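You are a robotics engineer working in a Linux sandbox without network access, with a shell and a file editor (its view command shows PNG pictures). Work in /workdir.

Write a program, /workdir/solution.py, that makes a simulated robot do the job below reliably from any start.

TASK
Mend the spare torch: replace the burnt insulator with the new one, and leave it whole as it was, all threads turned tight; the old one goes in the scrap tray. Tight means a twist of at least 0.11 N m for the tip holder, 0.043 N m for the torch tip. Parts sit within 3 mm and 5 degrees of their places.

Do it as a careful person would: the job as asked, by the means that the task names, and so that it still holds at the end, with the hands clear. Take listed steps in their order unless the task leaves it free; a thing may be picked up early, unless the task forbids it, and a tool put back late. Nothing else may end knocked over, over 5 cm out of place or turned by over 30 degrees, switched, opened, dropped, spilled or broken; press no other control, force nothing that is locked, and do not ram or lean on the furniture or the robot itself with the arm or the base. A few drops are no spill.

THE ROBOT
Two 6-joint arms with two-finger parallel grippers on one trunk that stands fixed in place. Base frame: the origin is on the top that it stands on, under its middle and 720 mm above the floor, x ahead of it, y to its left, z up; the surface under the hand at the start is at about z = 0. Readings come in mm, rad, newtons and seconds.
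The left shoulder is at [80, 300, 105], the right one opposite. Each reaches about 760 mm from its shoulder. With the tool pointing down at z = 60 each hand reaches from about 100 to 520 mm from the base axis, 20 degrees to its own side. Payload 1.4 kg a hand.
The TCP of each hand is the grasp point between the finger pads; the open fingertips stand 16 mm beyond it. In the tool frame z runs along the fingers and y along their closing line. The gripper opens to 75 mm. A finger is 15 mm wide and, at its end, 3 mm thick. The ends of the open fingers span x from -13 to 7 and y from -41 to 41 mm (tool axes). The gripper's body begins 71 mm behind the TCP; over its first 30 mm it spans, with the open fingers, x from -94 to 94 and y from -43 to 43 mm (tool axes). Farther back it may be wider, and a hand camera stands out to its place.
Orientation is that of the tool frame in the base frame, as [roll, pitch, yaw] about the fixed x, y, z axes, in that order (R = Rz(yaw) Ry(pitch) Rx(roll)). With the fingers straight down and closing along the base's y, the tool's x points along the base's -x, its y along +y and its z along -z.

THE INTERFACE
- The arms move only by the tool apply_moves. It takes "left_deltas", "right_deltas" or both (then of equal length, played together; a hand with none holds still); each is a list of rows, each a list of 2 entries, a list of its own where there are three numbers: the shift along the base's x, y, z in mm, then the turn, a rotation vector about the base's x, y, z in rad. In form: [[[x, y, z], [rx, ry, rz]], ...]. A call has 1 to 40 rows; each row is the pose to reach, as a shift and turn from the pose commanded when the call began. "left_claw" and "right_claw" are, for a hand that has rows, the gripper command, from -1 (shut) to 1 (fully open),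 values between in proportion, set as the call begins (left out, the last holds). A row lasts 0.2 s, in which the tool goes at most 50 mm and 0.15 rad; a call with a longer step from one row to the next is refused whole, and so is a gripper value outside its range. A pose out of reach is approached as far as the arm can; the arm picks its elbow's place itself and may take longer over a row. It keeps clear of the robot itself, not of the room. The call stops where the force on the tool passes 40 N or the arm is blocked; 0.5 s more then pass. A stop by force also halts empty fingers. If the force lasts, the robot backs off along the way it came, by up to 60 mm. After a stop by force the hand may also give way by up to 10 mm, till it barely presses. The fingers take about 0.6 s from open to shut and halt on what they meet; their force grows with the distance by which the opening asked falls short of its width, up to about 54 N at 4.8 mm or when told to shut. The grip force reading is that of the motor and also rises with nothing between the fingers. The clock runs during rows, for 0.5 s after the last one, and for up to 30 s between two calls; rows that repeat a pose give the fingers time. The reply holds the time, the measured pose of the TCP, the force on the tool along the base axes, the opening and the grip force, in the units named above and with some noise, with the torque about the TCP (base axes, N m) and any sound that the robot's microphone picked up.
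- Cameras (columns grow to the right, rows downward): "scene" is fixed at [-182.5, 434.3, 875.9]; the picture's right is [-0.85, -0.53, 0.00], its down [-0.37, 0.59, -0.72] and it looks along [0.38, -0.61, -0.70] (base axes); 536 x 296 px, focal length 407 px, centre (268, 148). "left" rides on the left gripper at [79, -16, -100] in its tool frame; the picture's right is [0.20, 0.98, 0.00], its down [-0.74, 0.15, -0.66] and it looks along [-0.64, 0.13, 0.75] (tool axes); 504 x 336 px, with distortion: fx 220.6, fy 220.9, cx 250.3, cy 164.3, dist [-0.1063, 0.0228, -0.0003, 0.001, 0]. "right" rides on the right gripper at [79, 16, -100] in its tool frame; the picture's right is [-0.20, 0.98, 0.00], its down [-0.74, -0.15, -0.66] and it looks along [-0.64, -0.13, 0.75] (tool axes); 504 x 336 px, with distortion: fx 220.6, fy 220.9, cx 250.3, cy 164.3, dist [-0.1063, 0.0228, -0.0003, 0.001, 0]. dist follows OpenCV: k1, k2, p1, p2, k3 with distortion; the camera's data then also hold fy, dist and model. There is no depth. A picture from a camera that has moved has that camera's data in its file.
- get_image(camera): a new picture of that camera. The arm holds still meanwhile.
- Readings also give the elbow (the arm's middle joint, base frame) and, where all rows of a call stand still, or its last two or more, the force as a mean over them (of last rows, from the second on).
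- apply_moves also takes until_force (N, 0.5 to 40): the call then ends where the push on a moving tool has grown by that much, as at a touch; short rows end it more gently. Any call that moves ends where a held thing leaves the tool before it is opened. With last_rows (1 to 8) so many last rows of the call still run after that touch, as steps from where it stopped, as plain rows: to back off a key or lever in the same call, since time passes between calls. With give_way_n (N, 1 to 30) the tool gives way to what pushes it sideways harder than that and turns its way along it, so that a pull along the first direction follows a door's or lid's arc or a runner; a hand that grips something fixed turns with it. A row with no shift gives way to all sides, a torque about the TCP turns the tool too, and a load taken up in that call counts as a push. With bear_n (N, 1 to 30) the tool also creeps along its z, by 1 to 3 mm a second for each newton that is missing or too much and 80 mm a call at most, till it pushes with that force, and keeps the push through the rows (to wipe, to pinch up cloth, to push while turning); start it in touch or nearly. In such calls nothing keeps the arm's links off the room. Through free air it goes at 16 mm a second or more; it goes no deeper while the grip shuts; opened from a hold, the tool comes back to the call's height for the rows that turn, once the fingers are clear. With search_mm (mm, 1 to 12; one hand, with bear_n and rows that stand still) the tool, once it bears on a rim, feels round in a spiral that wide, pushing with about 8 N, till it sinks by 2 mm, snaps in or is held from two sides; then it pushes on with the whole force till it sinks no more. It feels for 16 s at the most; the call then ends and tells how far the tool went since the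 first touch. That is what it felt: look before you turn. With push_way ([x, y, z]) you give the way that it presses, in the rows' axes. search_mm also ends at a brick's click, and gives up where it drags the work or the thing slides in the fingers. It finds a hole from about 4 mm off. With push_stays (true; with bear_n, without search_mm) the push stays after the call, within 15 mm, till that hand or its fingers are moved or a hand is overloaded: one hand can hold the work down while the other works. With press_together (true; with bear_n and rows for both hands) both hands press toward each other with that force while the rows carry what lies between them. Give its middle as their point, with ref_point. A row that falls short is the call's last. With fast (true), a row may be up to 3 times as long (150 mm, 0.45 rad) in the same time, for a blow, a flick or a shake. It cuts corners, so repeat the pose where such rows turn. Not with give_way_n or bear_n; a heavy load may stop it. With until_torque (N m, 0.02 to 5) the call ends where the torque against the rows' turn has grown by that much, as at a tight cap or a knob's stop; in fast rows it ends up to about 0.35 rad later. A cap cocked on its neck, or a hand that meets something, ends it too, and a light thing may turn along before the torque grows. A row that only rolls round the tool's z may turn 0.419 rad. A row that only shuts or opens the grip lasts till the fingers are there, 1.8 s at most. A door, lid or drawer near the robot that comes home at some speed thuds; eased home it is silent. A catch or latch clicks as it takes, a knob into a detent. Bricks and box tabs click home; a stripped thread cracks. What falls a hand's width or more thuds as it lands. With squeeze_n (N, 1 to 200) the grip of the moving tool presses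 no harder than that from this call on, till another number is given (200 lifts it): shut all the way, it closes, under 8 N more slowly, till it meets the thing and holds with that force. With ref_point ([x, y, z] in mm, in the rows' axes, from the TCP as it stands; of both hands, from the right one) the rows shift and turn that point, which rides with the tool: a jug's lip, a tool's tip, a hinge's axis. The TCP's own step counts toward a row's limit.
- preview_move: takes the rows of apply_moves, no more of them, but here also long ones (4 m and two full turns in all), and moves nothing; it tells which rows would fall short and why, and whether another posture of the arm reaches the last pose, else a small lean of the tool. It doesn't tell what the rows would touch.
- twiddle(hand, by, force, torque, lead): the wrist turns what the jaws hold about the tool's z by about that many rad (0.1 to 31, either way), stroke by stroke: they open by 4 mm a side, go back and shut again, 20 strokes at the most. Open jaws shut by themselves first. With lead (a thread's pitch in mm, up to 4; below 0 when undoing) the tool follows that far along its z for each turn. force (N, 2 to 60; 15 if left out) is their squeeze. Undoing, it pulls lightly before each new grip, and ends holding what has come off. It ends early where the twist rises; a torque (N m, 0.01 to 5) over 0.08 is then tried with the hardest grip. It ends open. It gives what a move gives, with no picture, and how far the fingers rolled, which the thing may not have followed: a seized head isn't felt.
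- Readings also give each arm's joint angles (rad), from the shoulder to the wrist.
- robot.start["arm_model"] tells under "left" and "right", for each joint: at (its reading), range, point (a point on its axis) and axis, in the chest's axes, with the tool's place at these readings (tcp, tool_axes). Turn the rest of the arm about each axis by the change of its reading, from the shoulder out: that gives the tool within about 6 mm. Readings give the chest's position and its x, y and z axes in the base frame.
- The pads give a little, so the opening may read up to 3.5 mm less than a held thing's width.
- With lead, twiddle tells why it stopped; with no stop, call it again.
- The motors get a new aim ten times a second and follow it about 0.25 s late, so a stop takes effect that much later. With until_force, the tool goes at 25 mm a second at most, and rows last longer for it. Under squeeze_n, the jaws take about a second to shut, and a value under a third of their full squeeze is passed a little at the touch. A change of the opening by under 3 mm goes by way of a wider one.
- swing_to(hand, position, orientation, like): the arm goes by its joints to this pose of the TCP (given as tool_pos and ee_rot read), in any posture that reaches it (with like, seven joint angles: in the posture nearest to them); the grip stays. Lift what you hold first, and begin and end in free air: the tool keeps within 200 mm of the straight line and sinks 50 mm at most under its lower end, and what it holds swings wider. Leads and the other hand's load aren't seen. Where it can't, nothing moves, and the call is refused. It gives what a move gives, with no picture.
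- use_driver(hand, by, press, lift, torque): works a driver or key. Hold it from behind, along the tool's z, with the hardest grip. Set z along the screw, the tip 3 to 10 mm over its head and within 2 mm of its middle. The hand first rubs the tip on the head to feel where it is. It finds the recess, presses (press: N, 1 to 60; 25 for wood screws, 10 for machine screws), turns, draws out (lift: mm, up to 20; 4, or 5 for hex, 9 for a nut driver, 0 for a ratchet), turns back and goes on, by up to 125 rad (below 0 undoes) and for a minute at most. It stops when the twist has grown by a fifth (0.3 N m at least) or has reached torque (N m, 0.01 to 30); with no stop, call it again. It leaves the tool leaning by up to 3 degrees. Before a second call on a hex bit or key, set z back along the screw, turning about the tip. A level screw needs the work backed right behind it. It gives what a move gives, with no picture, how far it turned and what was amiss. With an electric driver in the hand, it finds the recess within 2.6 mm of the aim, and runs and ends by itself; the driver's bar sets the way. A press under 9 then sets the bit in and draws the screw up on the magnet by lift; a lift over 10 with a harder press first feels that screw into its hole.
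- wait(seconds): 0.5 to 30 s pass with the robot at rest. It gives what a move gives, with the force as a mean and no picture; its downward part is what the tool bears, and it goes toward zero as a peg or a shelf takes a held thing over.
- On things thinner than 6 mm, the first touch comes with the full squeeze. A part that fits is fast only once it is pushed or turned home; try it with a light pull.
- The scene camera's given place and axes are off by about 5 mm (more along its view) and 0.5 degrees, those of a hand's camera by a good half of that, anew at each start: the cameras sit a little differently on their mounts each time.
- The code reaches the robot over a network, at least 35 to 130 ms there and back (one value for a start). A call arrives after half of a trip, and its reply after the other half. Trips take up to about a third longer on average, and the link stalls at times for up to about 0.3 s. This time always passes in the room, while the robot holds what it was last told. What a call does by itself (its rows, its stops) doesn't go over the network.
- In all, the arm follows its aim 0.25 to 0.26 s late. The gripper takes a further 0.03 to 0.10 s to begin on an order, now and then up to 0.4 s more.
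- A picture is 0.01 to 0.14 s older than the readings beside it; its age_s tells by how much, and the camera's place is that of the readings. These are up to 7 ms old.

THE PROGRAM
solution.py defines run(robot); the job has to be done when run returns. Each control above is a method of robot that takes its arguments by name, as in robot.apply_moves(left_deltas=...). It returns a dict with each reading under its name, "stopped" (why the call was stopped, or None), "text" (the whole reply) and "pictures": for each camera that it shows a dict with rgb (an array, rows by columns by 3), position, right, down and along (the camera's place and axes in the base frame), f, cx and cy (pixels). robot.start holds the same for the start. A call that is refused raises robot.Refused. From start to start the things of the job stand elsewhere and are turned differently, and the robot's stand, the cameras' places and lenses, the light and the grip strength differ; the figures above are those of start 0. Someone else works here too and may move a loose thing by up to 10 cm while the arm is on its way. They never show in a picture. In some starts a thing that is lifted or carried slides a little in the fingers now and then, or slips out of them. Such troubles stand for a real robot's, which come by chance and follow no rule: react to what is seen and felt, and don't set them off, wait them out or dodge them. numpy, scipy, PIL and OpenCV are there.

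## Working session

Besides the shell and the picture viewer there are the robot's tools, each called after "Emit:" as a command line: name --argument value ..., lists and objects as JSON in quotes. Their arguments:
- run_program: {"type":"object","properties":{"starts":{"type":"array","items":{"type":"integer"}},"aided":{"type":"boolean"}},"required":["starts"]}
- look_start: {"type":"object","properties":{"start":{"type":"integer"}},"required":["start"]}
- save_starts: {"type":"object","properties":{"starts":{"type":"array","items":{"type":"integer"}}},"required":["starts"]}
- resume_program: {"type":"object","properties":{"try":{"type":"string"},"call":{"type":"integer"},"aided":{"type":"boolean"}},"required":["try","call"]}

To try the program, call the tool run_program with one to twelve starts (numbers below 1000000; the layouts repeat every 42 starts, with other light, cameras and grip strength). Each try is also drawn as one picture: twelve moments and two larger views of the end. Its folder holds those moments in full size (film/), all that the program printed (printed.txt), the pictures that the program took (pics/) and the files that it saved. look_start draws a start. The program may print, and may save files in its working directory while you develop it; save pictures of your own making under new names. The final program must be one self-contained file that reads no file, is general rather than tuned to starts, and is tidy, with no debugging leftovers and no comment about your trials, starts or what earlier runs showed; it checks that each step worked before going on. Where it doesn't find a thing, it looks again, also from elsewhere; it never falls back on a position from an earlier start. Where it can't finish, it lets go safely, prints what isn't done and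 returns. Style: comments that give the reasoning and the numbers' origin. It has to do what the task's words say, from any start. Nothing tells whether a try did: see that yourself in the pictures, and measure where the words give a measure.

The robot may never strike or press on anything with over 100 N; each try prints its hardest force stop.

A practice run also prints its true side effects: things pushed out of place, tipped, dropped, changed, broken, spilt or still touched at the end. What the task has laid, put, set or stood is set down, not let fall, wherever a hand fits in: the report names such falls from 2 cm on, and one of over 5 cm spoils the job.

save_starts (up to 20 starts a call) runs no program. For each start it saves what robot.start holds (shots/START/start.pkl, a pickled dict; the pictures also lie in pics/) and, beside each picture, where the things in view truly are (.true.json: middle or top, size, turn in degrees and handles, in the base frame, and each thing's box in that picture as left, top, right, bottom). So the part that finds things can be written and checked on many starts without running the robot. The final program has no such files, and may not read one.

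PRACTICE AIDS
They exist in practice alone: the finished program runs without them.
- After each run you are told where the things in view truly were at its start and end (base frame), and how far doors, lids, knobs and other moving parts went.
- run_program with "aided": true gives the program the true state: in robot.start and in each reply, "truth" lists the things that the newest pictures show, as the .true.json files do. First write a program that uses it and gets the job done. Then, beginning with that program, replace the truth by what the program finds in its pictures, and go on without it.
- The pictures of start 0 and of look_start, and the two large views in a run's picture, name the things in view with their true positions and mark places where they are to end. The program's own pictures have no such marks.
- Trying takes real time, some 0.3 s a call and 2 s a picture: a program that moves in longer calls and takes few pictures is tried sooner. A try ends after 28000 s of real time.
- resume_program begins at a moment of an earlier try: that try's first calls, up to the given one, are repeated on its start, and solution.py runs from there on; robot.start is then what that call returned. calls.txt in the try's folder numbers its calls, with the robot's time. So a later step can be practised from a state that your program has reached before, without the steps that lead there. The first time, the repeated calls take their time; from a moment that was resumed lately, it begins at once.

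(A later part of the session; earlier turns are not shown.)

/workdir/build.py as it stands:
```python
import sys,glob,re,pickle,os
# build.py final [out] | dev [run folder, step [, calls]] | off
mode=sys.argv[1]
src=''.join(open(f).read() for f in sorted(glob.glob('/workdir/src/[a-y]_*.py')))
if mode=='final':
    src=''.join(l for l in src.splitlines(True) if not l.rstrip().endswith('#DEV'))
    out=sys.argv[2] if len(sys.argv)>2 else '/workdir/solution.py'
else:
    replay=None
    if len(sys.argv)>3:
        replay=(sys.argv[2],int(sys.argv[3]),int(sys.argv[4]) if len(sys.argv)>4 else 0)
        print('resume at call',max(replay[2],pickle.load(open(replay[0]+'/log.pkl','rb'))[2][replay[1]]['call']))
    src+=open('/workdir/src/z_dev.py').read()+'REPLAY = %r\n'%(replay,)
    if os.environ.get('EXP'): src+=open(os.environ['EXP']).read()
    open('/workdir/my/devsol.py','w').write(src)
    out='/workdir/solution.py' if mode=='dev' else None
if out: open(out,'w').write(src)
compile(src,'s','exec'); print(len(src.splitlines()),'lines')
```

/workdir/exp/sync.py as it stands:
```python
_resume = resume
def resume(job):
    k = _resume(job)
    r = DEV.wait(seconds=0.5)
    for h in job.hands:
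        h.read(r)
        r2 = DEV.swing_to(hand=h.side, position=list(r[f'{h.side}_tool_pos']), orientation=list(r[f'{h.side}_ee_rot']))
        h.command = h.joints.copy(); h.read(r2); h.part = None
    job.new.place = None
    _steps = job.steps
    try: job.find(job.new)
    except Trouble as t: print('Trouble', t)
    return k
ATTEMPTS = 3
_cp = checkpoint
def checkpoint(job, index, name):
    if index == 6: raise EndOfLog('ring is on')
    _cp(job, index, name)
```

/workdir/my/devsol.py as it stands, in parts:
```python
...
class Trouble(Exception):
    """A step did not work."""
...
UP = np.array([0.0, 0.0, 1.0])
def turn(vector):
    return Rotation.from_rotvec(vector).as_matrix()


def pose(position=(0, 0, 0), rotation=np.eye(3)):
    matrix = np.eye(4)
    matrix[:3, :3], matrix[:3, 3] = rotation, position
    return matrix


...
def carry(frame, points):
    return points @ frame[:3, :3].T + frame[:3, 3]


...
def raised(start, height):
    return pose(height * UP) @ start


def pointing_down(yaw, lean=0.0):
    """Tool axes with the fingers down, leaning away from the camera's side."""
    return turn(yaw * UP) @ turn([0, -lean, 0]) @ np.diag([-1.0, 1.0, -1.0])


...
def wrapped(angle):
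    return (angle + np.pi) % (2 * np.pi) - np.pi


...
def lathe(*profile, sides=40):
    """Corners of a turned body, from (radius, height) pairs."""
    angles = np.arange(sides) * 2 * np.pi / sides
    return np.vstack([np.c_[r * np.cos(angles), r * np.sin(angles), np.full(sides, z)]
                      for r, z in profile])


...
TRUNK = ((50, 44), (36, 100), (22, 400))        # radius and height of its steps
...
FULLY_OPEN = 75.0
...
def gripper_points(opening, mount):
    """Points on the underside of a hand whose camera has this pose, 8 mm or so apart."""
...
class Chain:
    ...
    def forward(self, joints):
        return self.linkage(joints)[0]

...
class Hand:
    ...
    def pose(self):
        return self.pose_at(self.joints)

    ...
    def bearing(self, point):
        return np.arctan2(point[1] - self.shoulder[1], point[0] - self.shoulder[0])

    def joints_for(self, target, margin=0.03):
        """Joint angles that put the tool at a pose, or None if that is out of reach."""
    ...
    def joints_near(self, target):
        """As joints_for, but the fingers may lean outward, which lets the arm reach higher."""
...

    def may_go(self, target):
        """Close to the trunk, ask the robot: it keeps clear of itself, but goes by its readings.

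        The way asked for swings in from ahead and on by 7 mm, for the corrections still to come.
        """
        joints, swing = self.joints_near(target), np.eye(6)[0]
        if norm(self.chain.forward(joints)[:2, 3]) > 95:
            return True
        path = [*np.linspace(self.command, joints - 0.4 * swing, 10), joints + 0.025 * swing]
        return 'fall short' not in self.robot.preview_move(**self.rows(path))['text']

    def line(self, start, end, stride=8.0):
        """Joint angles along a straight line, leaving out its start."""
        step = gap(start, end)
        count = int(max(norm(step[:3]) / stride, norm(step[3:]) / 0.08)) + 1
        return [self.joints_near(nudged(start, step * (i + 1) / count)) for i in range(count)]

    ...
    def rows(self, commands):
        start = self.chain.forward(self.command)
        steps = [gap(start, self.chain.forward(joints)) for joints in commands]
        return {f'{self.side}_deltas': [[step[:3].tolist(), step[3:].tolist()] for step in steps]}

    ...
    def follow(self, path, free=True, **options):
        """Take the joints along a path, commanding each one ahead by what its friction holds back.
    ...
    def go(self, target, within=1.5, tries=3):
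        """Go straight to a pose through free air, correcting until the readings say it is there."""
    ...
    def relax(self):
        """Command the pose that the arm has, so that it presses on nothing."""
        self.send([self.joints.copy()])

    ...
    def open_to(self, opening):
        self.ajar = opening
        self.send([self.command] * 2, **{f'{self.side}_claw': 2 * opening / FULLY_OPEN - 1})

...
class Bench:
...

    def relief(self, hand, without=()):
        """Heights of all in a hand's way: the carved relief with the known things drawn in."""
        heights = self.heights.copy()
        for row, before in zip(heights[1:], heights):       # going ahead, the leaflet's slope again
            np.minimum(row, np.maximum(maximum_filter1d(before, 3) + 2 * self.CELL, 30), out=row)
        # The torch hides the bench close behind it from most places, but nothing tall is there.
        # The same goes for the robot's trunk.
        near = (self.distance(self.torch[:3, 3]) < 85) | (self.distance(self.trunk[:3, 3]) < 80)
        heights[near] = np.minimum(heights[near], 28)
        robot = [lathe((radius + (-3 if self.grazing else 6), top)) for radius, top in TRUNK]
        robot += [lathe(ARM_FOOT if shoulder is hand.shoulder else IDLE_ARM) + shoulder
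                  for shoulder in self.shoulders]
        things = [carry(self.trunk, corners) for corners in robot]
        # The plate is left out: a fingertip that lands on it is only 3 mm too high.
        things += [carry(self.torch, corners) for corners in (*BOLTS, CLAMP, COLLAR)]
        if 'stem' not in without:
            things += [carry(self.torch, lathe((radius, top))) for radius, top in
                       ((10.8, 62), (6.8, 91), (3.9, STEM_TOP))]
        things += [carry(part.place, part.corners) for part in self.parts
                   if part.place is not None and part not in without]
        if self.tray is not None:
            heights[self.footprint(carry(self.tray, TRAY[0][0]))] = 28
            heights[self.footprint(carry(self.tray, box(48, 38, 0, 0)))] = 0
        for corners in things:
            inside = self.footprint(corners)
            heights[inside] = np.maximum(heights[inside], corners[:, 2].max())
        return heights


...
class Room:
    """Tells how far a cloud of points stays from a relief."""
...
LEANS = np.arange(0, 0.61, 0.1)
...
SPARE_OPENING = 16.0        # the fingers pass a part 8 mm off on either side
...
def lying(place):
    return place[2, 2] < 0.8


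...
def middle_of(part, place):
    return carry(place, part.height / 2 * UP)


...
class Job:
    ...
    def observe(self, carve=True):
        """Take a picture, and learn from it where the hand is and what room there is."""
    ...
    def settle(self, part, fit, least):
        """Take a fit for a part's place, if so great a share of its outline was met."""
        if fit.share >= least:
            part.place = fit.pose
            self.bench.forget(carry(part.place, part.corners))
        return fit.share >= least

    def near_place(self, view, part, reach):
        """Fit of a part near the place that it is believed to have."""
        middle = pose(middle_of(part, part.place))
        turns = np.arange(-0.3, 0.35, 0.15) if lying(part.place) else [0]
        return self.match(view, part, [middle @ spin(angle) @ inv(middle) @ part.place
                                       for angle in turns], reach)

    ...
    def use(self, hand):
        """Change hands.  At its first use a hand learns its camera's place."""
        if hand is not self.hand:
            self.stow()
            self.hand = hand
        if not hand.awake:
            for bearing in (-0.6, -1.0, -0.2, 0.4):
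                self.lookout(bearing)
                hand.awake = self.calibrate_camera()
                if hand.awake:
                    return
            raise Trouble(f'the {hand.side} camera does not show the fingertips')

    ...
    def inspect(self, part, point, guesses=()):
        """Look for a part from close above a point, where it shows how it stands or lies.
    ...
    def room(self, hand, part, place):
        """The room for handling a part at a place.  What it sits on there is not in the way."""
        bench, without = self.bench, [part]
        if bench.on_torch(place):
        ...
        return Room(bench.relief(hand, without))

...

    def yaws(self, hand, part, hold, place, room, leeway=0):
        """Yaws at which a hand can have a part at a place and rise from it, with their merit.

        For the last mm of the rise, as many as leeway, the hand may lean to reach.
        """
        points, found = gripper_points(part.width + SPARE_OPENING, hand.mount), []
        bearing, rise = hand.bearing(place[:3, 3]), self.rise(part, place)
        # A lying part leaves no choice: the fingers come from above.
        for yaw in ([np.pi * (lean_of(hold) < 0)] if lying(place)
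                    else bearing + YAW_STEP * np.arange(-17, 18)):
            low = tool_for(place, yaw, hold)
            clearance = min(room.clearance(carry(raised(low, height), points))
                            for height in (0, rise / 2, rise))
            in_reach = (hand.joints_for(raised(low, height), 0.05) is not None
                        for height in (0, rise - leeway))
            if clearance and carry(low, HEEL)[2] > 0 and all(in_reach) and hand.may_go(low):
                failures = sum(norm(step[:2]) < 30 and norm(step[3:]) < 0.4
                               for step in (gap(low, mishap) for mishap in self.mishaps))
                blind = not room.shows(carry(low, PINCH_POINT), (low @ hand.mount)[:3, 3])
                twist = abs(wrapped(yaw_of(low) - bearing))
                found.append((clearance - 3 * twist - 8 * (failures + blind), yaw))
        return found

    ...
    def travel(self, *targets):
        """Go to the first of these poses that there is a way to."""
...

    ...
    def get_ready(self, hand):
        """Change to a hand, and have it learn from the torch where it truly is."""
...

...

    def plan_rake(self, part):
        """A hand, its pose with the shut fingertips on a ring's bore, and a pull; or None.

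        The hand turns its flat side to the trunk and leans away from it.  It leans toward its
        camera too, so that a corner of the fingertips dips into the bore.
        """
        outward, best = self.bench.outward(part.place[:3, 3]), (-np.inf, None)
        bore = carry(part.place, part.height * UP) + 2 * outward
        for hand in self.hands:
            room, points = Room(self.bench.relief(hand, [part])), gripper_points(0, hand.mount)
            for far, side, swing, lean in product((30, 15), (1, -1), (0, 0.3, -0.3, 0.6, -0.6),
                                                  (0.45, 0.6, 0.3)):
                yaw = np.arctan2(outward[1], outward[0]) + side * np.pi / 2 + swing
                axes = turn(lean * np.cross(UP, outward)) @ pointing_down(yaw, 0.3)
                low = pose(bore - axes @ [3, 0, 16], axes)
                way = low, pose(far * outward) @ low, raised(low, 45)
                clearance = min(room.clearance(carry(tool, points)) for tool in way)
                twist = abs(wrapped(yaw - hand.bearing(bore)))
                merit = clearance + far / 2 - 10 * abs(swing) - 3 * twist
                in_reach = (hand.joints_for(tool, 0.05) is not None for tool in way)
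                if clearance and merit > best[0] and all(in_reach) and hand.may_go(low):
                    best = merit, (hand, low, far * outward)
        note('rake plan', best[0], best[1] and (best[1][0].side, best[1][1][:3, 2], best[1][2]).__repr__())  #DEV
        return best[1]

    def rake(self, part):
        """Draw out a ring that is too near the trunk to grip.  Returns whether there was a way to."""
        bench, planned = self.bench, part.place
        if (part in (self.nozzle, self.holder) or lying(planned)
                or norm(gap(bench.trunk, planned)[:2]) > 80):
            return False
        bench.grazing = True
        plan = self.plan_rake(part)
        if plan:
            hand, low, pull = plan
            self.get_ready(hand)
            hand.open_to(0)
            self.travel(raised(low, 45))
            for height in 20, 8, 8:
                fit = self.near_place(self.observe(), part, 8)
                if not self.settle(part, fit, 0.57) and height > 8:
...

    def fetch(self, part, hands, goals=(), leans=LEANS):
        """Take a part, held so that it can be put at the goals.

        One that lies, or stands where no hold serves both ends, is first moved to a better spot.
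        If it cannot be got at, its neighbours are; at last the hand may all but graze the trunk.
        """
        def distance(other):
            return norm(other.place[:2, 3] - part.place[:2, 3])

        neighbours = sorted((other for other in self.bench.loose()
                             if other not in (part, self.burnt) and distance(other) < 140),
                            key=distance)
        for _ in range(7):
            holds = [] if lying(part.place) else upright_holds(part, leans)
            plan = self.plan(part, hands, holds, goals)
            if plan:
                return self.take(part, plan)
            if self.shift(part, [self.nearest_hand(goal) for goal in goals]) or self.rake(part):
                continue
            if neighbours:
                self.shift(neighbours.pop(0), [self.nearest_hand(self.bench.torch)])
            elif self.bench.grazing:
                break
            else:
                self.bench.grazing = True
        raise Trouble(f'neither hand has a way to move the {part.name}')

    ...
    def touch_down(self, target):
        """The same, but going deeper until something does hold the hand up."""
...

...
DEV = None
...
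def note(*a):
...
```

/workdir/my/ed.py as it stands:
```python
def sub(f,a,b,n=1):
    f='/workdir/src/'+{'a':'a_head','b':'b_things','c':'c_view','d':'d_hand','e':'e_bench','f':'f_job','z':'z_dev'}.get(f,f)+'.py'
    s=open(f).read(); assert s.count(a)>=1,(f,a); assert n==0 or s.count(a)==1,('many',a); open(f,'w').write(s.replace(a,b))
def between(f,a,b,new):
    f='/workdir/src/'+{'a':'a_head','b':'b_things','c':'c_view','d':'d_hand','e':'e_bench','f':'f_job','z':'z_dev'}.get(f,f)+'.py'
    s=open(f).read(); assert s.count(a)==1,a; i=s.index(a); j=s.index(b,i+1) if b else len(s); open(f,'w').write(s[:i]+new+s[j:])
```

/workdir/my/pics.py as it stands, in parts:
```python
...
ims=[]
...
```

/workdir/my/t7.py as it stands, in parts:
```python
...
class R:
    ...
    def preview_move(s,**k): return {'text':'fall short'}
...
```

```bash
cd /workdir && cat > my/e55.py <<'EOF'
import sys; sys.path.insert(0,'/workdir/my')
from ed import *
between('d', "    def may_go(self, target):", "    def line(self", '''    def may_go(self, target, opening):
        """Close to the trunk, ask the robot: it keeps clear of itself, but goes by its readings.

        The way asked for swings in from ahead and on by 7 mm, for the corrections still to come.
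        The robot reckons with the fingers as they stand.  The other arm will be stowed by then.
        """
        joints, swing = self.joints_near(target), np.eye(6)[0]
        if norm(self.chain.forward(joints)[:2, 3]) > 95:
            return True
        if self.part is None and self.ajar != opening:
            self.open_to(opening)
        path = [*np.linspace(self.command, joints - 0.4 * swing, 10), joints + 0.025 * swing]
        text = self.robot.preview_move(**self.rows(path))['text']
        return 'fall short' not in text or 'other arm' in text

''')
sub('f', """        points, found = gripper_points(part.width + SPARE_OPENING, hand.mount), []
""", """        opening = part.width + SPARE_OPENING
        points, found = gripper_points(opening, hand.mount), []
""")
sub('f', "all(in_reach) and hand.may_go(low):\n                failures", "all(in_reach) and hand.may_go(low, opening):\n                failures")
sub('f', "all(in_reach) and hand.may_go(low):\n                    best", "all(in_reach) and hand.may_go(low, 0):\n                    best")
sub('f', """        if not hand.awake:
            for bearing""", """        if not hand.awake:
            hand.open_to(FULLY_OPEN)
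            for bearing""")
EOF
python my/e55.py && EXP=exp/sync.py python build.py dev runs/048_start219 5
```

```text
resume at call 144
2148 lines
```

Emit:
resume_program --try "046_start219" --call 166 --aided true

```text
start 219: the program ran to its end; ended at 651 s after 148 calls; force stops 0; side effects: none; picture: runs/051_start219/film.png
truly, at the start (base frame, mm): new insulator middle [62.0, 88.0, 6.0], turned 68.0 degrees; torch nozzle middle [165.0, -5.0, 94.0], turned -90.0 degrees; scrap tray top [228.0, 171.0, 4.0], turned 80.0 degrees; leaflet middle [516.0, -127.0, 133.0], turned -85.0 degrees; scrap tray middle [228.0, 171.0, 14.0], turned 80.0 degrees
truly, at the end (base frame, mm): new insulator middle [165.0, -5.0, 68.0], turned 174.0 degrees; gas diffuser middle [82.0, -109.0, 9.0], turned -101.0 degrees; tip holder middle [266.0, -195.0, 11.0], turned -60.0 degrees; torch tip middle [266.0, -195.0, 31.0], turned -60.0 degrees; torch nozzle middle [266.0, -73.0, 44.0], turned -112.0 degrees; scrap tray middle [228.0, 171.0, 14.0], turned 80.0 degrees; leaflet middle [516.0, -127.0, 133.0], turned -85.0 degrees
Trouble in fitting the new insulator: the right hand was stopped (out of reach).
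[ 278]   SLID
```

```bash
cd /workdir && sed -n '/STEP 5/,$p' runs/051_start219/notes.txt | sed 's/\(truth new insulator [^;]*\);.*/\1/' | grep -v "truth [^n]\|plate?\|trunk?" | cut -c1-150 | head -90
```

```text
[ 184] STEP 5 fitting the new insulator cpu 5.80
[ 184] plan new insulator None
[ 184] plan new insulator None
[ 186] rake plan 16.24 ('right', array([-0.55,  0.15, -0.82]), array([29.04,  7.52,  0.  ]))
[ 186] travel [-65.06 150.72 160.  ] clear 15 at 125.85 160.00 9
[ 190] travel [-100.3    24.1    71.32] clear 15 at 190.89 126.32 37
         truth new insulator [54.0, 15.0, 6.0]
[ 193]   seen no plate 0.99 73
[ 193]   match new insulator  [-112.7    23.52    6.  ] 0.78 108
[ 194]   STOPPED ["right hand out of reach, approached as far as the arm can: row 1 (row 1: the arm would meet the robot's body; short by 10.0 mm and 
Trouble in fitting the new insulator: the right hand was stopped (out of reach).
      go [ 0.   0.  41.2] -> [ 1.6  2.   8.2  1.1 -0.3 -0.3] 
[ 197] travel [ -65.06 -169.67  160.  ] clear 15 at 126.75 160.00 14
         truth new insulator [54.0, 15.0, 6.0]
[ 202]   seen no plate 0.00 0
         truth new insulator [54.0, 15.0, 6.0]
[ 204]   seen no plate 0.97 93
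         truth new insulator [54.0, 15.0, 6.0]
[ 206]   seen no plate 0.97 40
         truth new insulator [54.0, 15.0, 6.0]
[ 208]   seen [-1.59 -1.37  0.7   0.07 -0.08 -0.18] 0.99 199 at [  -0.59 -227.66  185.03]
         truth new insulator [54.0, 15.0, 6.0]
[ 210]   seen [-0.13 -0.04 -0.33  0.2  -0.15 -0.25] 0.91 128 at [-101.1  -162.37  184.99]
         truth new insulator [54.0, 15.0, 6.0]
[ 212]   seen [-1.69  0.76  0.12  0.34  0.1   0.31] 0.95 146 at [ -62.56 -174.07  185.06]
[ 212]   match nozzle  [ 97.12 -73.54  46.36] 0.91 54
[ 212]   match tip holder  [  94.1  -192.5    24.78] 0.97 67
[ 212]   match gas diffuser  [ -86.27 -100.48    9.44] 0.70 71
[ 212]   match burnt insulator  [ 69.92 172.32  15.15] 0.61 23
[ 212]   match new insulator  [-109.9    25.75    6.  ] 0.85 27
[ 212]   match nozzle  [ 95.98 -73.18  46.36] 0.88 89
[ 212]   match tip holder  [  93.42 -192.9    24.78] 1.00 13
[ 212]   match gas diffuser  [ -86.37 -100.28    9.44] 0.77 69
[ 212]   match burnt insulator  [ 56.79 167.    15.15] 0.00 0
[ 212]   match new insulator  [-109.29   25.21    6.  ] 0.91 22
[ 212]   match nozzle  [ 96.69 -73.12  46.36] 0.91 47
[ 212]   match tip holder  [  94.6  -192.89   24.78] 1.00 59
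[ 212]   match gas diffuser  [ -86.7  -100.66    9.44] 0.94 71
[ 212]   match burnt insulator  [ 66.93 170.87  15.15] 0.55 29
[ 212]   match new insulator  [-109.88   24.48    6.  ] 0.83 63
[ 212]   match nozzle  [104.19 -67.12  46.36] 0.00 0
[ 212]   match tip holder  [  95.35 -193.92   24.78] 0.89 55
[ 212]   match gas diffuser  [ -85.36 -102.96    9.44] 0.73 79
[ 212]   match burnt insulator  [ 56.79 167.    15.15] 0.00 0
[ 212]   match new insulator  [-109.14   21.44    6.  ] 0.89 38
[ 212]   match nozzle  [ 96.85 -74.01  46.36] 0.68 158
[ 212]   match tip holder  [  94.84 -192.61   24.78] 0.91 66
[ 212]   match gas diffuser  [-100.36 -117.96    9.44] 0.00 0
[ 212]   match burnt insulator  [ 56.79 167.    15.15] 0.00 0
[ 212]   match new insulator  [-124.88    9.48    6.  ] 0.00 0
[ 212]   match nozzle  [ 81.69 -88.12  46.36] 0.00 0
[ 212]   match tip holder  [  96.46 -193.53   24.78] 0.94 52
[ 212]   match gas diffuser  [-100.36 -117.96    9.44] 0.00 0
[ 212]   match burnt insulator  [ 56.79 167.    15.15] 0.00 0
[ 212]   match new insulator  [-124.88    9.48    6.  ] 0.00 0
[ 212] plan new insulator None
[ 212] plan new insulator None
[ 220] rake plan 7.14 ('left', array([-0.42, -0.38, -0.82]), array([14.63,  3.32,  0.  ]))
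[ 220] travel [ -58.37 -172.46  160.  ] clear 15 at 185.55 160.00 4
[ 224] travel [-100.98   28.33   71.32] clear 15 at 187.66 126.32 32
         truth new insulator [54.0, 15.0, 6.0]
[ 227]   seen [-0.12 -0.41 -1.79  0.16 -0.49 -0.04] 0.82 335 at [-100.41   28.27   68.43]
[ 227]   match new insulator  [-109.51   23.79    6.  ] 0.65 103
      go [ -0.2  -0.6 -22.1] -> [-1.4 -0.8  0.2 -0.3  0.2 -0.1] 
      go [-1.4 -0.8  0.2] -> [ 1.3 -1.8  0.9 -0.3 -0.2  0.2] 
      go [ 1.3 -1.8  0.9] -> [-0.5  0.3  0.  -0.  -0.1 -0.2] 
         truth new insulator [54.0, 15.0, 6.0]
[ 231]   seen no plate 0.75 315
[ 231]   match new insulator  [-107.83   22.09    6.  ] 0.65 105
      go [  1.2  -1.4 -12. ] -> [ 0.4 -0.3  0.5 -0.2 -0.   0. ] 
         truth new insulator [54.0, 15.0, 6.0]
[ 233]   seen no plate 0.73 292
[ 233]   match new insulator  [-107.67   23.48    6.  ] 0.55 93
[ 234]   lowered [-0.35 -0.42 -1.46] [-0.1, 0.1, 4.3] [0.04, 0.02, -0.01]
[ 235]   raked [13.03 -1.63 -3.64] [-2.0, 2.2, 1.1]
      go [ 0.  0. 45.] -> [ 0.1  0.6  1.7 -0.  -0.1 -0.1] 
[ 237] travel [-46.72  34.12  89.5 ] clear 15 at 136.75 136.75 11
         truth new insulator [65.0, 17.0, 6.0]
[ 239]   seen [-1.36  0.52  0.42 -0.51  0.02  0.17] 0.97 300 at [-48.42  34.93  89.9 ]
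[ 239]   match new insulator  [ 107.21 -249.69    6.  ] 0.00 0
[ 239]   match new insulator lying [ 103.35 -240.94   10.5 ] 0.00 0
[ 239]   match new insulator  [ 26.58 -30.11  12.19] 0.17 24
[ 239]   match new insulator lying [ 24.09 -36.25  16.69] 0.00 0
[ 239]   match new insulator  [ 17.89 -13.92  32.  ] 0.13 30
[ 239]   match new insulator lying [ 17.06 -15.92  36.5 ] 0.12 16
[ 239]   match new insulator  [-99.05  25.87   6.  ] 1.00 87
[ 239]   match new insulator lying [-97.4   27.45  10.5 ] 0.47 72
[ 239] plan new insulator None
[ 239] plan new insulator None
[ 240] rake plan 13.28 ('right', array([-0.42,  0.2 , -0.89]), array([29.35,  6.19, -0.  ]))
```

```bash
cd /workdir && sed -n '/240\] rake plan/,$p' runs/051_start219/notes.txt | sed 's/\(truth new insulator [^;]*\);.*/\1/' | grep -v "truth [^n]\|plate?\|trunk?\|      go\| 0\.[0-3][0-9] [0-9]*$" | cut -c1-170 | head -70; python my/pics.py 051_start219 3 227 233 239 246 249 256
```

```text
[ 240] rake plan 13.28 ('right', array([-0.42,  0.2 , -0.89]), array([29.35,  6.19, -0.  ]))
[ 240] travel [-65.06 150.72 160.  ] clear 9 at 114.90 160.00 9
[ 244] travel [-91.54  25.63  72.29] clear 15 at 187.97 127.29 38
         truth new insulator [65.0, 17.0, 6.0]
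[ 247]   seen no plate 0.99 94
[ 247]   match new insulator  [-101.33   25.72    6.  ] 0.96 110
         truth new insulator [65.0, 17.0, 6.0]
[ 251]   seen no plate 0.99 77
[ 251]   match new insulator  [-101.74   26.6     6.  ] 1.00 113
         truth new insulator [65.0, 17.0, 6.0]
[ 253]   seen no plate 0.98 61
[ 253]   match new insulator  [-101.79   25.82    6.  ] 0.99 96
[ 254]   lowered [-0.66 -0.29  0.4 ] [-0.2, -0.4, 7.0] [0.01, 0.01, 0.01]
[ 255]   raked [17.1   6.96 -1.27] [-1.8, -2.0, 2.2]
[ 256] travel [ -65.06 -169.67  160.  ] clear 15 at 124.27 160.00 14
[ 260] travel [-47.39  37.44  89.5 ] clear 9 at 186.78 114.50 34
         truth new insulator [77.0, 18.0, 6.0]
[ 263]   seen [ 0.52  0.34  0.01 -0.08 -0.13 -0.04] 0.97 295 at [-46.89  37.39  88.62]
[ 263]   match new insulator  [-86.94  26.04   6.  ] 0.99 87
[ 263]   match new insulator lying [-86.15  29.05  10.5 ] 0.52 82
[ 267] plan new insulator ('left', np.float64(-20.5), 'lean', np.float64(0.6), 'swing', np.float64(-1.43))
[ 267] TAKE new insulator
[ 268] travel [-81.49  27.51  58.  ] clear 9 at 173.00 173.00 32
         truth new insulator [77.0, 18.0, 6.0]
[ 271]   match new insulator  [-84.81  25.95   6.  ] 0.82 110
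         truth new insulator [77.0, 18.0, 6.0]
[ 274]   seen [-0.68  0.26 -0.01  0.1  -0.36 -0.03] 0.71 143 at [-81.31  27.69  19.89]
[ 274]   match new insulator  [-85.52  26.63   6.  ] 0.59 108
[ 274]   off by [ 1.25  0.41  0.2  -0.25  0.13  0.27]
[ 276]   shut 20.10 26.70
         truth new insulator [76.0, 20.0, 39.0]
[ 278]   seen no plate 0.69 96
[ 278]   held new insulator [-0.23  0.38 -0.18] 0.62 79 | slid [-2.96  4.85 -0.44] 0.78 80 opening 20.10
[ 278]   SLID
[ 278] PUT ON new insulator
[ 278] travel [ -3.82   9.3  132.96] clear 9 at 211.55 211.55 30
         truth new insulator [161.0, -1.0, 118.0] tilt 2
[ 281]   seen [-2.38  0.19 -0.29  0.13  0.48 -0.45] 0.91 202 at [ -6.95   9.39 131.25]
[ 281]   held new insulator [ 0.1  -0.29 -0.49] 0.61 79 | slid [-1.68  2.08 -2.94] 0.64 78 opening 20.10
         truth new insulator [164.0, -2.0, 112.0] tilt 2
[ 283]   seen [-1.44 -0.21  0.1  -0.02  0.15 -0.22] 0.90 211 at [ -4.21   9.26 125.49]
[ 283]   held new insulator [ 0.07 -0.37 -0.56] 0.62 77 | slid [-1.75  2.12 -2.77] 0.60 78 opening 20.10
[ 283]   off by [ 0.56 -0.39 -0.72 -0.16  0.05  0.2 ]
         truth new insulator [164.0, -2.0, 103.0] tilt 2
[ 286]   seen [ 0.09  0.14 -0.05 -0.19 -0.16 -0.1 ] 0.89 202 at [ -3.78   9.33 116.13]
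[ 286]   held new insulator [ 0.1  -0.27 -0.37] 0.72 79 | slid [-1.4   1.67 -2.61] 0.70 79 opening 20.10
[ 286]   off by [ 0.1  -0.38 -0.27 -0.16  0.03  0.24]
[ 287]   lowered [ 0.36 -2.33 -3.2 ] [0.0, -0.6, 0.7] [0.0, 0.01, -0.02]
[ 288]   lowered [ 0.56 -2.31 -1.58] [-0.6, 0.3, 5.3] [-0.04, -0.05, -0.01]
         truth new insulator [165.0, -5.0, 68.0]
[ 292]   seen [ 0.21 -0.44 -0.41  0.16  0.02  0.02] 0.89 184 at [ -3.36   7.1  124.87]
[ 292]   on torch new insulator [-0.19 -0.33 61.54] 0.67 106
ring is on
```

View /workdir/my/m.png

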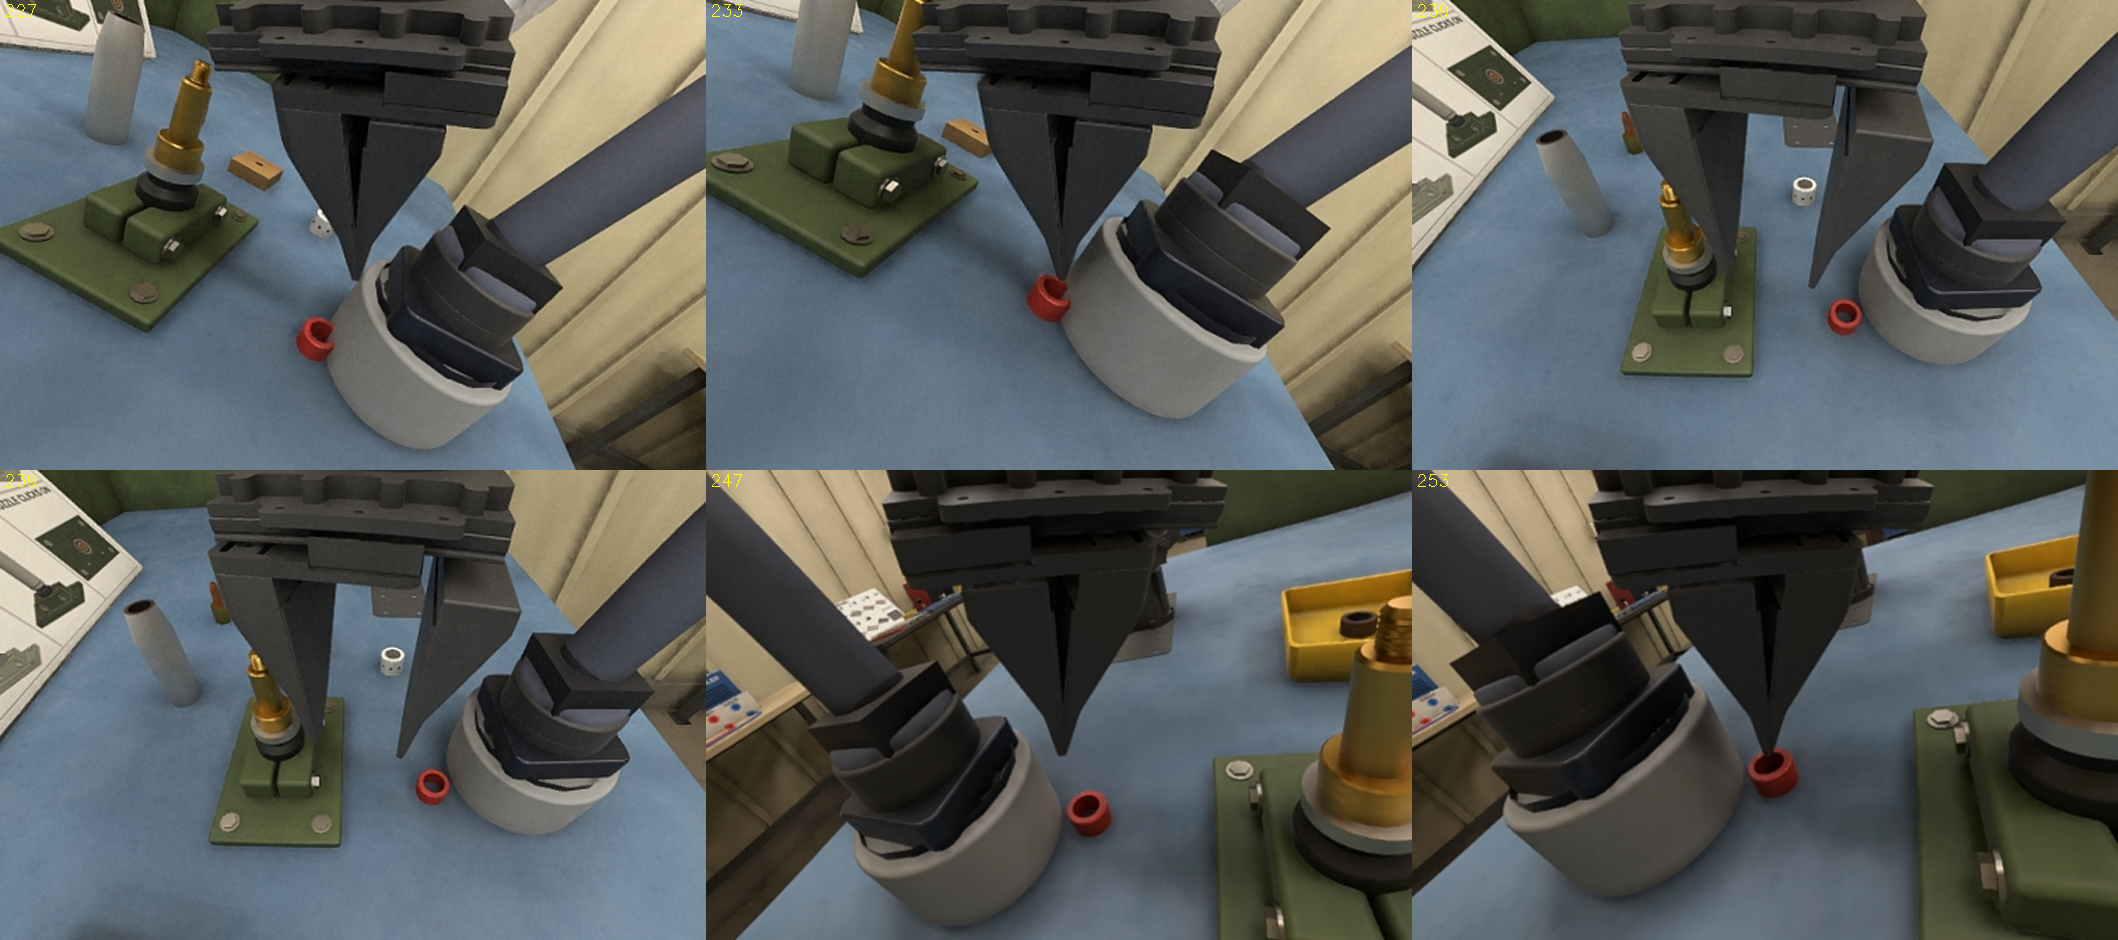

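```bash
cd /workdir && cat > my/e56.py <<'EOF'
import sys; sys.path.insert(0,'/workdir/my')
from ed import *
sub('e', "def relief(self, hand, without=()):", "def relief(self, hand, without=(), grazing=False):")
sub('e', """        robot = [lathe((radius + (-3 if self.grazing else 6), top)) for radius, top in TRUNK]
""", """        margin = -3 if grazing or self.grazing else 6
        robot = [lathe((radius + margin, top)) for radius, top in TRUNK]
""")
sub('f', """                failures = sum(norm(step[:2]) < 30 and norm(step[3:]) < 0.4
                               for step in (gap(low, mishap) for mishap in self.mishaps))
""", "")
sub('f', "8 * (failures + blind)", "8 * (self.failures(low) + blind)")
sub('f', """    def yaws(self, hand, part, hold, place, room, leeway=0):
""", """    def failures(self, tool):
        \"\"\"How often something went wrong with the hand at or over a pose.\"\"\"
        return sum(norm(step[:2]) < 30 and norm(step[3:]) < 0.4
                   for step in (gap(tool, mishap) for mishap in self.mishaps))

    def yaws(self, hand, part, hold, place, room, leeway=0):
""")
between('f', "    def plan_rake(self, part):", "    def fetch(self, part, hands, goals=(), leans=LEANS):", '''    def plan_rake(self, part):
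        """A hand, its pose with the shut fingertips on a ring's bore, and a pull; or None.

        The hand turns its flat side to the trunk and leans away from it.  It leans toward its
        camera too, so that a corner of the fingertips dips into the bore.
        """
        outward, best = self.bench.outward(part.place[:3, 3]), (-np.inf, None)
        bore = carry(part.place, part.height * UP) + 2 * outward
        for hand in self.hands:
            tight, usual = (Room(self.bench.relief(hand, [part], near)) for near in (True, False))
            points = gripper_points(0, hand.mount)
            for far, side, swing, lean in product((30, 15), (1, -1), (0, 0.3, -0.3, 0.6, -0.6),
                                                  (0.45, 0.6, 0.3)):
                yaw = np.arctan2(outward[1], outward[0]) + side * np.pi / 2 + swing
                axes = turn(lean * np.cross(UP, outward)) @ pointing_down(yaw, 0.3)
                low = pose(bore - axes @ [3, 0, 16], axes)
                way = (low, tight), (pose(far * outward) @ low, tight), (raised(low, 45), usual)
                clearance = min(room.clearance(carry(tool, points)) for tool, room in way)
                twist = abs(wrapped(yaw - hand.bearing(bore)))
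                merit = clearance + far / 2 - 10 * (abs(swing) + self.failures(low)) - 3 * twist
                in_reach = (hand.joints_for(tool, 0.05) is not None for tool, _ in way)
                if clearance and merit > best[0] and all(in_reach) and hand.may_go(low, 0):
                    best = merit, (hand, low, far * outward)
        note('rake plan', best[0], best[1] and (best[1][0].side, best[1][1][:3, 2], best[1][2]).__repr__())  #DEV
        return best[1]

    def rake(self, part):
        """Draw out a ring that is too near the trunk to grip.  Returns whether there was a way."""
        planned = part.place
        standing_ring = part not in (self.nozzle, self.holder) and not lying(planned)
        plan = standing_ring and norm(gap(self.bench.trunk, planned)[:2]) < 80 and self.plan_rake(part)
        if not plan:
            return False
        hand, low, pull = plan
        self.get_ready(hand)
        hand.open_to(0)
        self.travel(raised(low, 45))
        for height in 20, 8, 8:
            if not self.settle(part, self.near_place(self.observe(), part, 8), 0.5) and height > 8:
                part.place = None
                raise Trouble(f'the {part.name} is not where it was')
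            hand.go(pose(gap(planned, part.place)[:3]) @ raised(low, height))
        self.touch_down(raised(hand.pose, -10))
        hand.follow(hand.line(hand.pose, pose(pull - 3 * UP) @ hand.pose, 3), free=False)
        note('  raked', gap(low, hand.pose)[:3], hand.reply[hand.side + '_contact_force'])  #DEV
        hand.go(raised(hand.pose, 45), tries=1)
        part.place = pose(pull) @ part.place
        if not self.inspect(part, middle_of(part, part.place)):
            part.place = None
            raise Trouble(f'the {part.name} is not where it was drawn to')
        return True

''')
sub('f', """        plan = standing_ring and norm(gap(self.bench.trunk, planned)[:2]) < 80 and self.plan_rake(part)
""", """        by_trunk = norm(gap(self.bench.trunk, planned)[:2]) < 80
        plan = standing_ring and by_trunk and self.plan_rake(part)
""")
sub('f', "If it cannot be got at, its neighbours are; at last the hand may all but graze the trunk.", "If it cannot be gripped there, it is raked out or its neighbours are moved; at last the hand\n        may all but graze the trunk.")
EOF
python my/e56.py && EXP=exp/sync.py python build.py dev runs/041_start173 5; sed -n '139,148p' runs/041_start173/calls.txt | tr '\n' ';'
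```

```text
resume at call 139
2151 lines
139 311.7 s get_image;140 313.8 s apply_moves;141 319.7 s apply_moves;142 319.8 s get_image;143 320.7 s apply_moves;144 321.7 s apply_moves;145 324.3 s apply_moves;146 324.4 s get_image;147 325.0 s preview_move;148 325.1 s preview_move;
```

Emit:
resume_program --try "041_start173" --call 151 --aided true

```text
start 173: the program ran to its end; ended at 654 s after 157 calls; force stops 0; side effects: none; picture: runs/052_start173/film.png
truly, at the start (base frame, mm): torch nozzle middle [215.0, -55.0, 94.0], turned -90.0 degrees; scrap tray top [195.0, 105.0, 4.0], turned -56.0 degrees; scrap tray middle [195.0, 105.0, 14.0], turned -56.0 degrees; leaflet middle [483.0, 3.0, 133.0], turned -75.0 degrees
truly, at the end (base frame, mm): new insulator middle [215.0, -55.0, 68.0], turned -161.0 degrees; gas diffuser middle [306.0, -34.0, 9.0], turned -39.0 degrees; tip holder middle [311.0, -256.0, 11.0], turned -48.0 degrees; torch tip middle [311.0, -256.0, 31.0], turned -48.0 degrees; torch nozzle middle [307.0, -136.0, 44.0], turned -114.0 degrees; burnt insulator middle [196.0, 109.0, 10.0], turned -97.0 degrees; scrap tray top [195.0, 105.0, 4.0], turned -56.0 degrees; scrap tray middle [195.0, 105.0, 14.0], turned -56.0 degrees; leaflet middle [483.0, 3.0, 133.0], turned -75.0 degrees
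Trouble in fitting the new insulator: the right hand was stopped (out of reach).
[ 237]   SLID
[ 281]   SLID
```

```bash
cd /workdir && cat runs/052_start173/notes.txt | sed 's/\(truth new insulator [^;]*\);.*/\1/' | grep -v "truth [^n]\|plate?\|trunk?\|      go\| 0\.[0-3][0-9] [0-9]*$" | cut -c1-170 | head -100
```

```text
[ 142] FIND new insulator
         truth new insulator [28.0, -57.0, 6.0]
[ 143]   seen [ 0.54  0.21 -0.32  0.22 -0.29 -0.17] 0.93 168 at [ -95.3  -103.41  191.98]
[ 143]   match new insulator  [-187.08   -9.11    6.  ] 0.59 71
[ 143]   match new insulator lying [-185.94  -11.15   10.5 ] 0.58 64
[ 144] travel [-171.03  -56.87   89.5 ] clear 9 at 192.12 114.50 16
         truth new insulator [28.0, -57.0, 6.0]
[ 146]   seen no plate 0.79 92
[ 146]   match new insulator  [-188.74   -9.85    6.  ] 0.88 92
[ 146]   match new insulator lying [-190.26  -12.71   10.5 ] 0.51 86
[ 146] STEP 5 fitting the new insulator cpu 1.43
[ 146] plan new insulator None
[ 146] plan new insulator None
[ 149] rake plan 18.89 ('right', array([-0.37,  0.18, -0.91]), array([  8.82, -28.67,   0.  ]))
[ 150] travel [-184.97  -15.78   72.45] clear 9 at 232.45 232.45 45
         truth new insulator [28.0, -57.0, 6.0]
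[ 153]   match new insulator  [-189.82   -9.63    6.  ] 0.96 105
         truth new insulator [28.0, -57.0, 6.0]
[ 155]   match new insulator  [-190.68   -9.59    6.  ] 0.98 109
         truth new insulator [28.0, -57.0, 6.0]
[ 157]   match new insulator  [-191.04   -9.74    6.  ] 0.98 92
[ 158]   lowered [-0.72  3.48  1.97] [0.2, -2.3, 10.4] [-0.07, 0.03, 0.01]
[ 159]   raked [  5.59 -25.97  -3.69] [-0.1, 1.9, -0.7]
[ 161] travel [-176.5   -58.57   89.5 ] clear 9 at 197.86 197.86 48
         truth new insulator [33.0, -77.0, 11.0] tilt 90
[ 164]   seen no plate 0.85 75
[ 164]   match new insulator lying [-182.02  -29.47   10.5 ] 0.76 66
[ 164] plan new insulator None
[ 167] plan new insulator ('right', np.float64(-22.4), 'lean', np.float64(2.05), 'swing', np.float64(0.42))
[ 167] TAKE new insulator
[ 168] travel [-176.59  -32.71   58.  ] clear 15 at 158.00 158.00 35
         truth new insulator [33.0, -77.0, 11.0] tilt 90
[ 171]   match new insulator lying [-183.47  -28.23   10.5 ] 0.66 114
[ 173]   STOPPED ["right hand out of reach, approached as far as the arm can: row 4 (row 4: the arm would meet the robot's body; short by 4.0 mm and 0.0 rad)"]
Trouble in fitting the new insulator: the right hand was stopped (out of reach).
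[ 176] travel [ -94.92 -103.43  160.  ] clear 9 at 142.93 160.00 11
[ 183]   seen [-0.88 -0.28 -0.06  0.39  0.18 -0.38] 0.99 139 at [  -1.86 -237.09  185.51]
         truth new insulator [33.0, -77.0, 11.0] tilt 90
[ 185]   seen no plate 0.97 77
[ 187]   seen [ 0.1  -0.81 -0.14 -0.02 -0.   -0.24] 0.97 214 at [ -27.23 -162.25  185.41]
         truth new insulator [33.0, -77.0, 11.0] tilt 90
[ 189]   seen [ 1.1  -0.29 -0.21 -0.04 -0.16 -0.18] 0.95 166 at [-130.29  -97.3   185.38]
         truth new insulator [33.0, -77.0, 11.0] tilt 90
[ 191]   seen [-0.72 -0.45 -0.13 -0.02 -0.04  0.12] 0.93 168 at [ -89.53 -106.64  187.07]
[ 191]   match nozzle  [ 93.31 -77.8   47.17] 0.79 109
[ 191]   match tip holder  [ 103.13 -196.08   25.39] 0.74 80
[ 191]   match gas diffuser  [91.5  26.99 11.01] 0.58 38
[ 191]   match burnt insulator  [-24.92 162.59  11.8 ] 0.77 31
[ 191]   match new insulator lying [-180.75  -29.4    10.5 ] 0.52 73
[ 191]   match nozzle  [ 92.67 -78.13  47.17] 0.95 38
[ 191]   match tip holder  [ 103.27 -195.51   25.39] 0.66 50
[ 191]   match new insulator lying [-180.35  -29.45   10.5 ] 0.74 62
[ 191]   match nozzle  [ 94.08 -78.03  47.17] 0.76 99
[ 191]   match tip holder  [ 104.73 -196.41   25.39] 0.91 58
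[ 191]   match burnt insulator  [-25.75 161.13  11.8 ] 0.71 49
[ 191]   match nozzle  [ 94.14 -80.47  47.17] 0.78 95
[ 191]   match tip holder  [ 105.83 -197.48   25.39] 0.93 56
[ 191]   match new insulator lying [-180.44  -31.96   10.5 ] 0.68 34
[ 191]   match nozzle  [ 94.05 -77.63  47.17] 0.68 125
[ 191]   match tip holder  [ 104.83 -196.33   25.39] 0.98 58
[ 191]   match gas diffuser  [88.91 23.8  11.01] 0.59 76
[ 191]   match tip holder  [ 105.62 -198.23   25.39] 0.78 80
[ 191] plan new insulator None
[ 195] plan new insulator None
[ 195] plan new insulator None
[ 201] plan new insulator ('right', np.float64(-22.7), 'lean', np.float64(2.3), 'swing', np.float64(-0.5))
[ 201] TAKE new insulator
[ 202] travel [-179.63  -35.72   58.  ] clear 9 at 187.29 128.00 13
         truth new insulator [33.0, -77.0, 11.0] tilt 90
[ 204]   seen [ 4.77 -1.89  1.88 -0.08  0.53  0.46] 0.67 157 at [-174.54  -39.54   56.04]
[ 204]   match new insulator lying [-176.83  -25.43   10.5 ] 0.81 111
[ 207]   lowered [ 0.73 -2.03  6.25] [0.8, -17.5, 29.3] [-0.46, -0.5, -0.34]
[ 207]   floor 10.50 -> 16.75
         truth new insulator [33.0, -77.0, 11.0] tilt 90
[ 210]   seen no plate 0.56 140
[ 210]   match new insulator lying [-179.52  -39.01   16.75] 0.44 130
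[ 210]   off by [-0.81  0.8   0.36  0.18  0.01 -0.08]
[ 212]   shut 22.10 23.00
         truth new insulator [33.0, -77.0, 41.0] tilt 89
[ 214]   seen [ 0.93 -0.25 -0.19  0.03  0.04  0.41] 0.70 182 at [-175.94  -42.52   54.64]
[ 214]   held new insulator [0.21 0.15 0.36] 0.30 105 | slid [-3.82  6.69  0.14] 0.51 103 opening 22.10
[ 214] park new insulator [ 285.8 -363. ] 14.24 True
[ 214] SET DOWN new insulator
[ 214] travel [  75.39 -305.47   55.75] clear 15 at 124.64 124.64 30
         truth new insulator [278.0, -367.0, 38.0] tilt 90
[ 217]   held new insulator [0.04 0.07 0.29] 0.26 104 | slid [2.28 0.36 0.13] 0.20 106 opening 22.10
[ 218]   lowered [ 9.58 -2.39  5.62] [-3.4, 0.6, 8.6] [-0.02, 0.02, 0.04]
         truth new insulator [292.0, -364.0, 10.0] tilt 90
[ 222]   match new insulator lying [  93.48 -305.98   18.2 ] 0.47 128
[ 223] travel [  91.65 -311.66   89.5 ] clear 15 at 126.76 126.76 14
         truth new insulator [292.0, -364.0, 10.0] tilt 90
[ 225]   match new insulator  [ 103.34 -308.46    6.  ] 0.51 89
[ 225]   match new insulator lying [  99.56 -307.61   10.5 ] 0.77 81
[ 225] plan new insulator None
[ 225] plan new insulator ('right', np.float64(6.8), 'lean', np.float64(-1.57), 'swing', np.float64(0.07))
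[ 225] TAKE new insulator
[ 226] travel [  99.56 -307.61   58.  ] clear 15 at 128.00 128.00 2
         truth new insulator [292.0, -364.0, 10.0] tilt 90
[ 228]   match new insulator lying [  99.88 -308.32   10.5 ] 0.77 96
[ 230]   lowered [-1.03  0.49  6.25] [0.7, -0.4, 14.7] [-0.28, 0.03, 0.02]
```

```bash
cd /workdir && python - <<'EOF'
import sys; sys.path.insert(0,'/workdir/my')
from ed import *
sub('f', """        self.touch_down(raised(hand.pose, -10))
        hand.follow(hand.line(hand.pose, pose(pull - 3 * UP) @ hand.pose, 3), free=False)
""", """        self.touch_down(raised(hand.pose, -10))
        hand.relax()        # pressed down while it is drawn, the ring would tip over
        hand.follow(hand.line(hand.pose, pose(pull) @ hand.pose, 3), free=False)
""")
EOF
EXP=exp/sync.py python build.py dev runs/041_start173 5
```

```text
resume at call 139
2152 lines
```

Emit:
resume_program --try "041_start173" --call 151 --aided true

```text
start 173: the program ran to its end; ended at 398 s after 32 calls; force stops 0; side effects: none; picture: runs/053_start173/film.png
truly, at the start (base frame, mm): torch nozzle middle [215.0, -55.0, 94.0], turned -90.0 degrees; scrap tray top [195.0, 105.0, 4.0], turned -56.0 degrees; scrap tray middle [195.0, 105.0, 14.0], turned -56.0 degrees; leaflet middle [483.0, 3.0, 133.0], turned -75.0 degrees
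truly, at the end (base frame, mm): gas diffuser middle [306.0, -34.0, 9.0], turned -39.0 degrees; tip holder middle [311.0, -256.0, 11.0], turned -48.0 degrees; torch tip middle [311.0, -256.0, 31.0], turned -48.0 degrees; torch nozzle middle [307.0, -136.0, 44.0], turned -114.0 degrees; burnt insulator middle [196.0, 109.0, 10.0], turned -97.0 degrees; scrap tray top [195.0, 105.0, 4.0], turned -56.0 degrees; scrap tray middle [195.0, 105.0, 14.0], turned -56.0 degrees
Trouble in fitting the new insulator: the right hand was stopped (out of reach).
Trouble in fitting the new insulator: the right hand was stopped (out of reach).
Trouble in fitting the new insulator: the right hand was stopped (out of reach).
Trouble in letting go: the right hand was stopped (out of reach).
Trouble in letting go: the right hand was stopped (out of reach).
Not done: fitting the new insulator, fitting the gas diffuser, screwing the tip holder tight, making sure that the tip is tight, fitting the nozzle, clearing the hands
```

```bash
cd /workdir && cat runs/053_start173/notes.txt | sed 's/\(truth new insulator [^;]*\);.*/\1/' | grep "truth new\|rake\|lowered\|plan\|Trouble\|SLID" | uniq | cut -c1-170 | head -50; EXP=exp/sync.py python build.py dev runs/048_start219 5
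```

```text
         truth new insulator [28.0, -57.0, 6.0]
[ 146] plan new insulator None
[ 149] rake plan 18.91 ('right', array([-0.36,  0.18, -0.91]), array([  8.68, -28.72,   0.  ]))
         truth new insulator [28.0, -57.0, 6.0]
Trouble in fitting the new insulator: the right hand was stopped (out of reach).
Trouble in letting go: the right hand was stopped (out of reach).
resume at call 144
2152 lines
```

Emit:
resume_program --try "046_start219" --call 166 --aided true

```text
start 219: the program ran to its end; ended at 924 s after 290 calls; force stops 0; side effects: none; picture: runs/054_start219/film.png
truly, at the start (base frame, mm): new insulator middle [62.0, 88.0, 6.0], turned 68.0 degrees; torch nozzle middle [165.0, -5.0, 94.0], turned -90.0 degrees; scrap tray top [228.0, 171.0, 4.0], turned 80.0 degrees; leaflet middle [516.0, -127.0, 133.0], turned -85.0 degrees; scrap tray middle [228.0, 171.0, 14.0], turned 80.0 degrees
truly, at the end (base frame, mm): new insulator middle [165.0, -5.0, 68.0], turned -3.0 degrees; gas diffuser middle [82.0, -109.0, 9.0], turned -101.0 degrees; tip holder middle [266.0, -195.0, 11.0], turned -60.0 degrees; torch nozzle middle [266.0, -73.0, 44.0], turned -112.0 degrees; burnt insulator middle [231.0, 178.0, 10.0], turned -91.0 degrees; scrap tray top [228.0, 171.0, 4.0], turned 80.0 degrees; scrap tray middle [228.0, 171.0, 14.0], turned 80.0 degrees; leaflet middle [516.0, -127.0, 133.0], turned -85.0 degrees
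Trouble in fitting the new insulator: the right hand was stopped (out of reach).
Trouble in fitting the new insulator: the right hand was stopped (out of reach).
```

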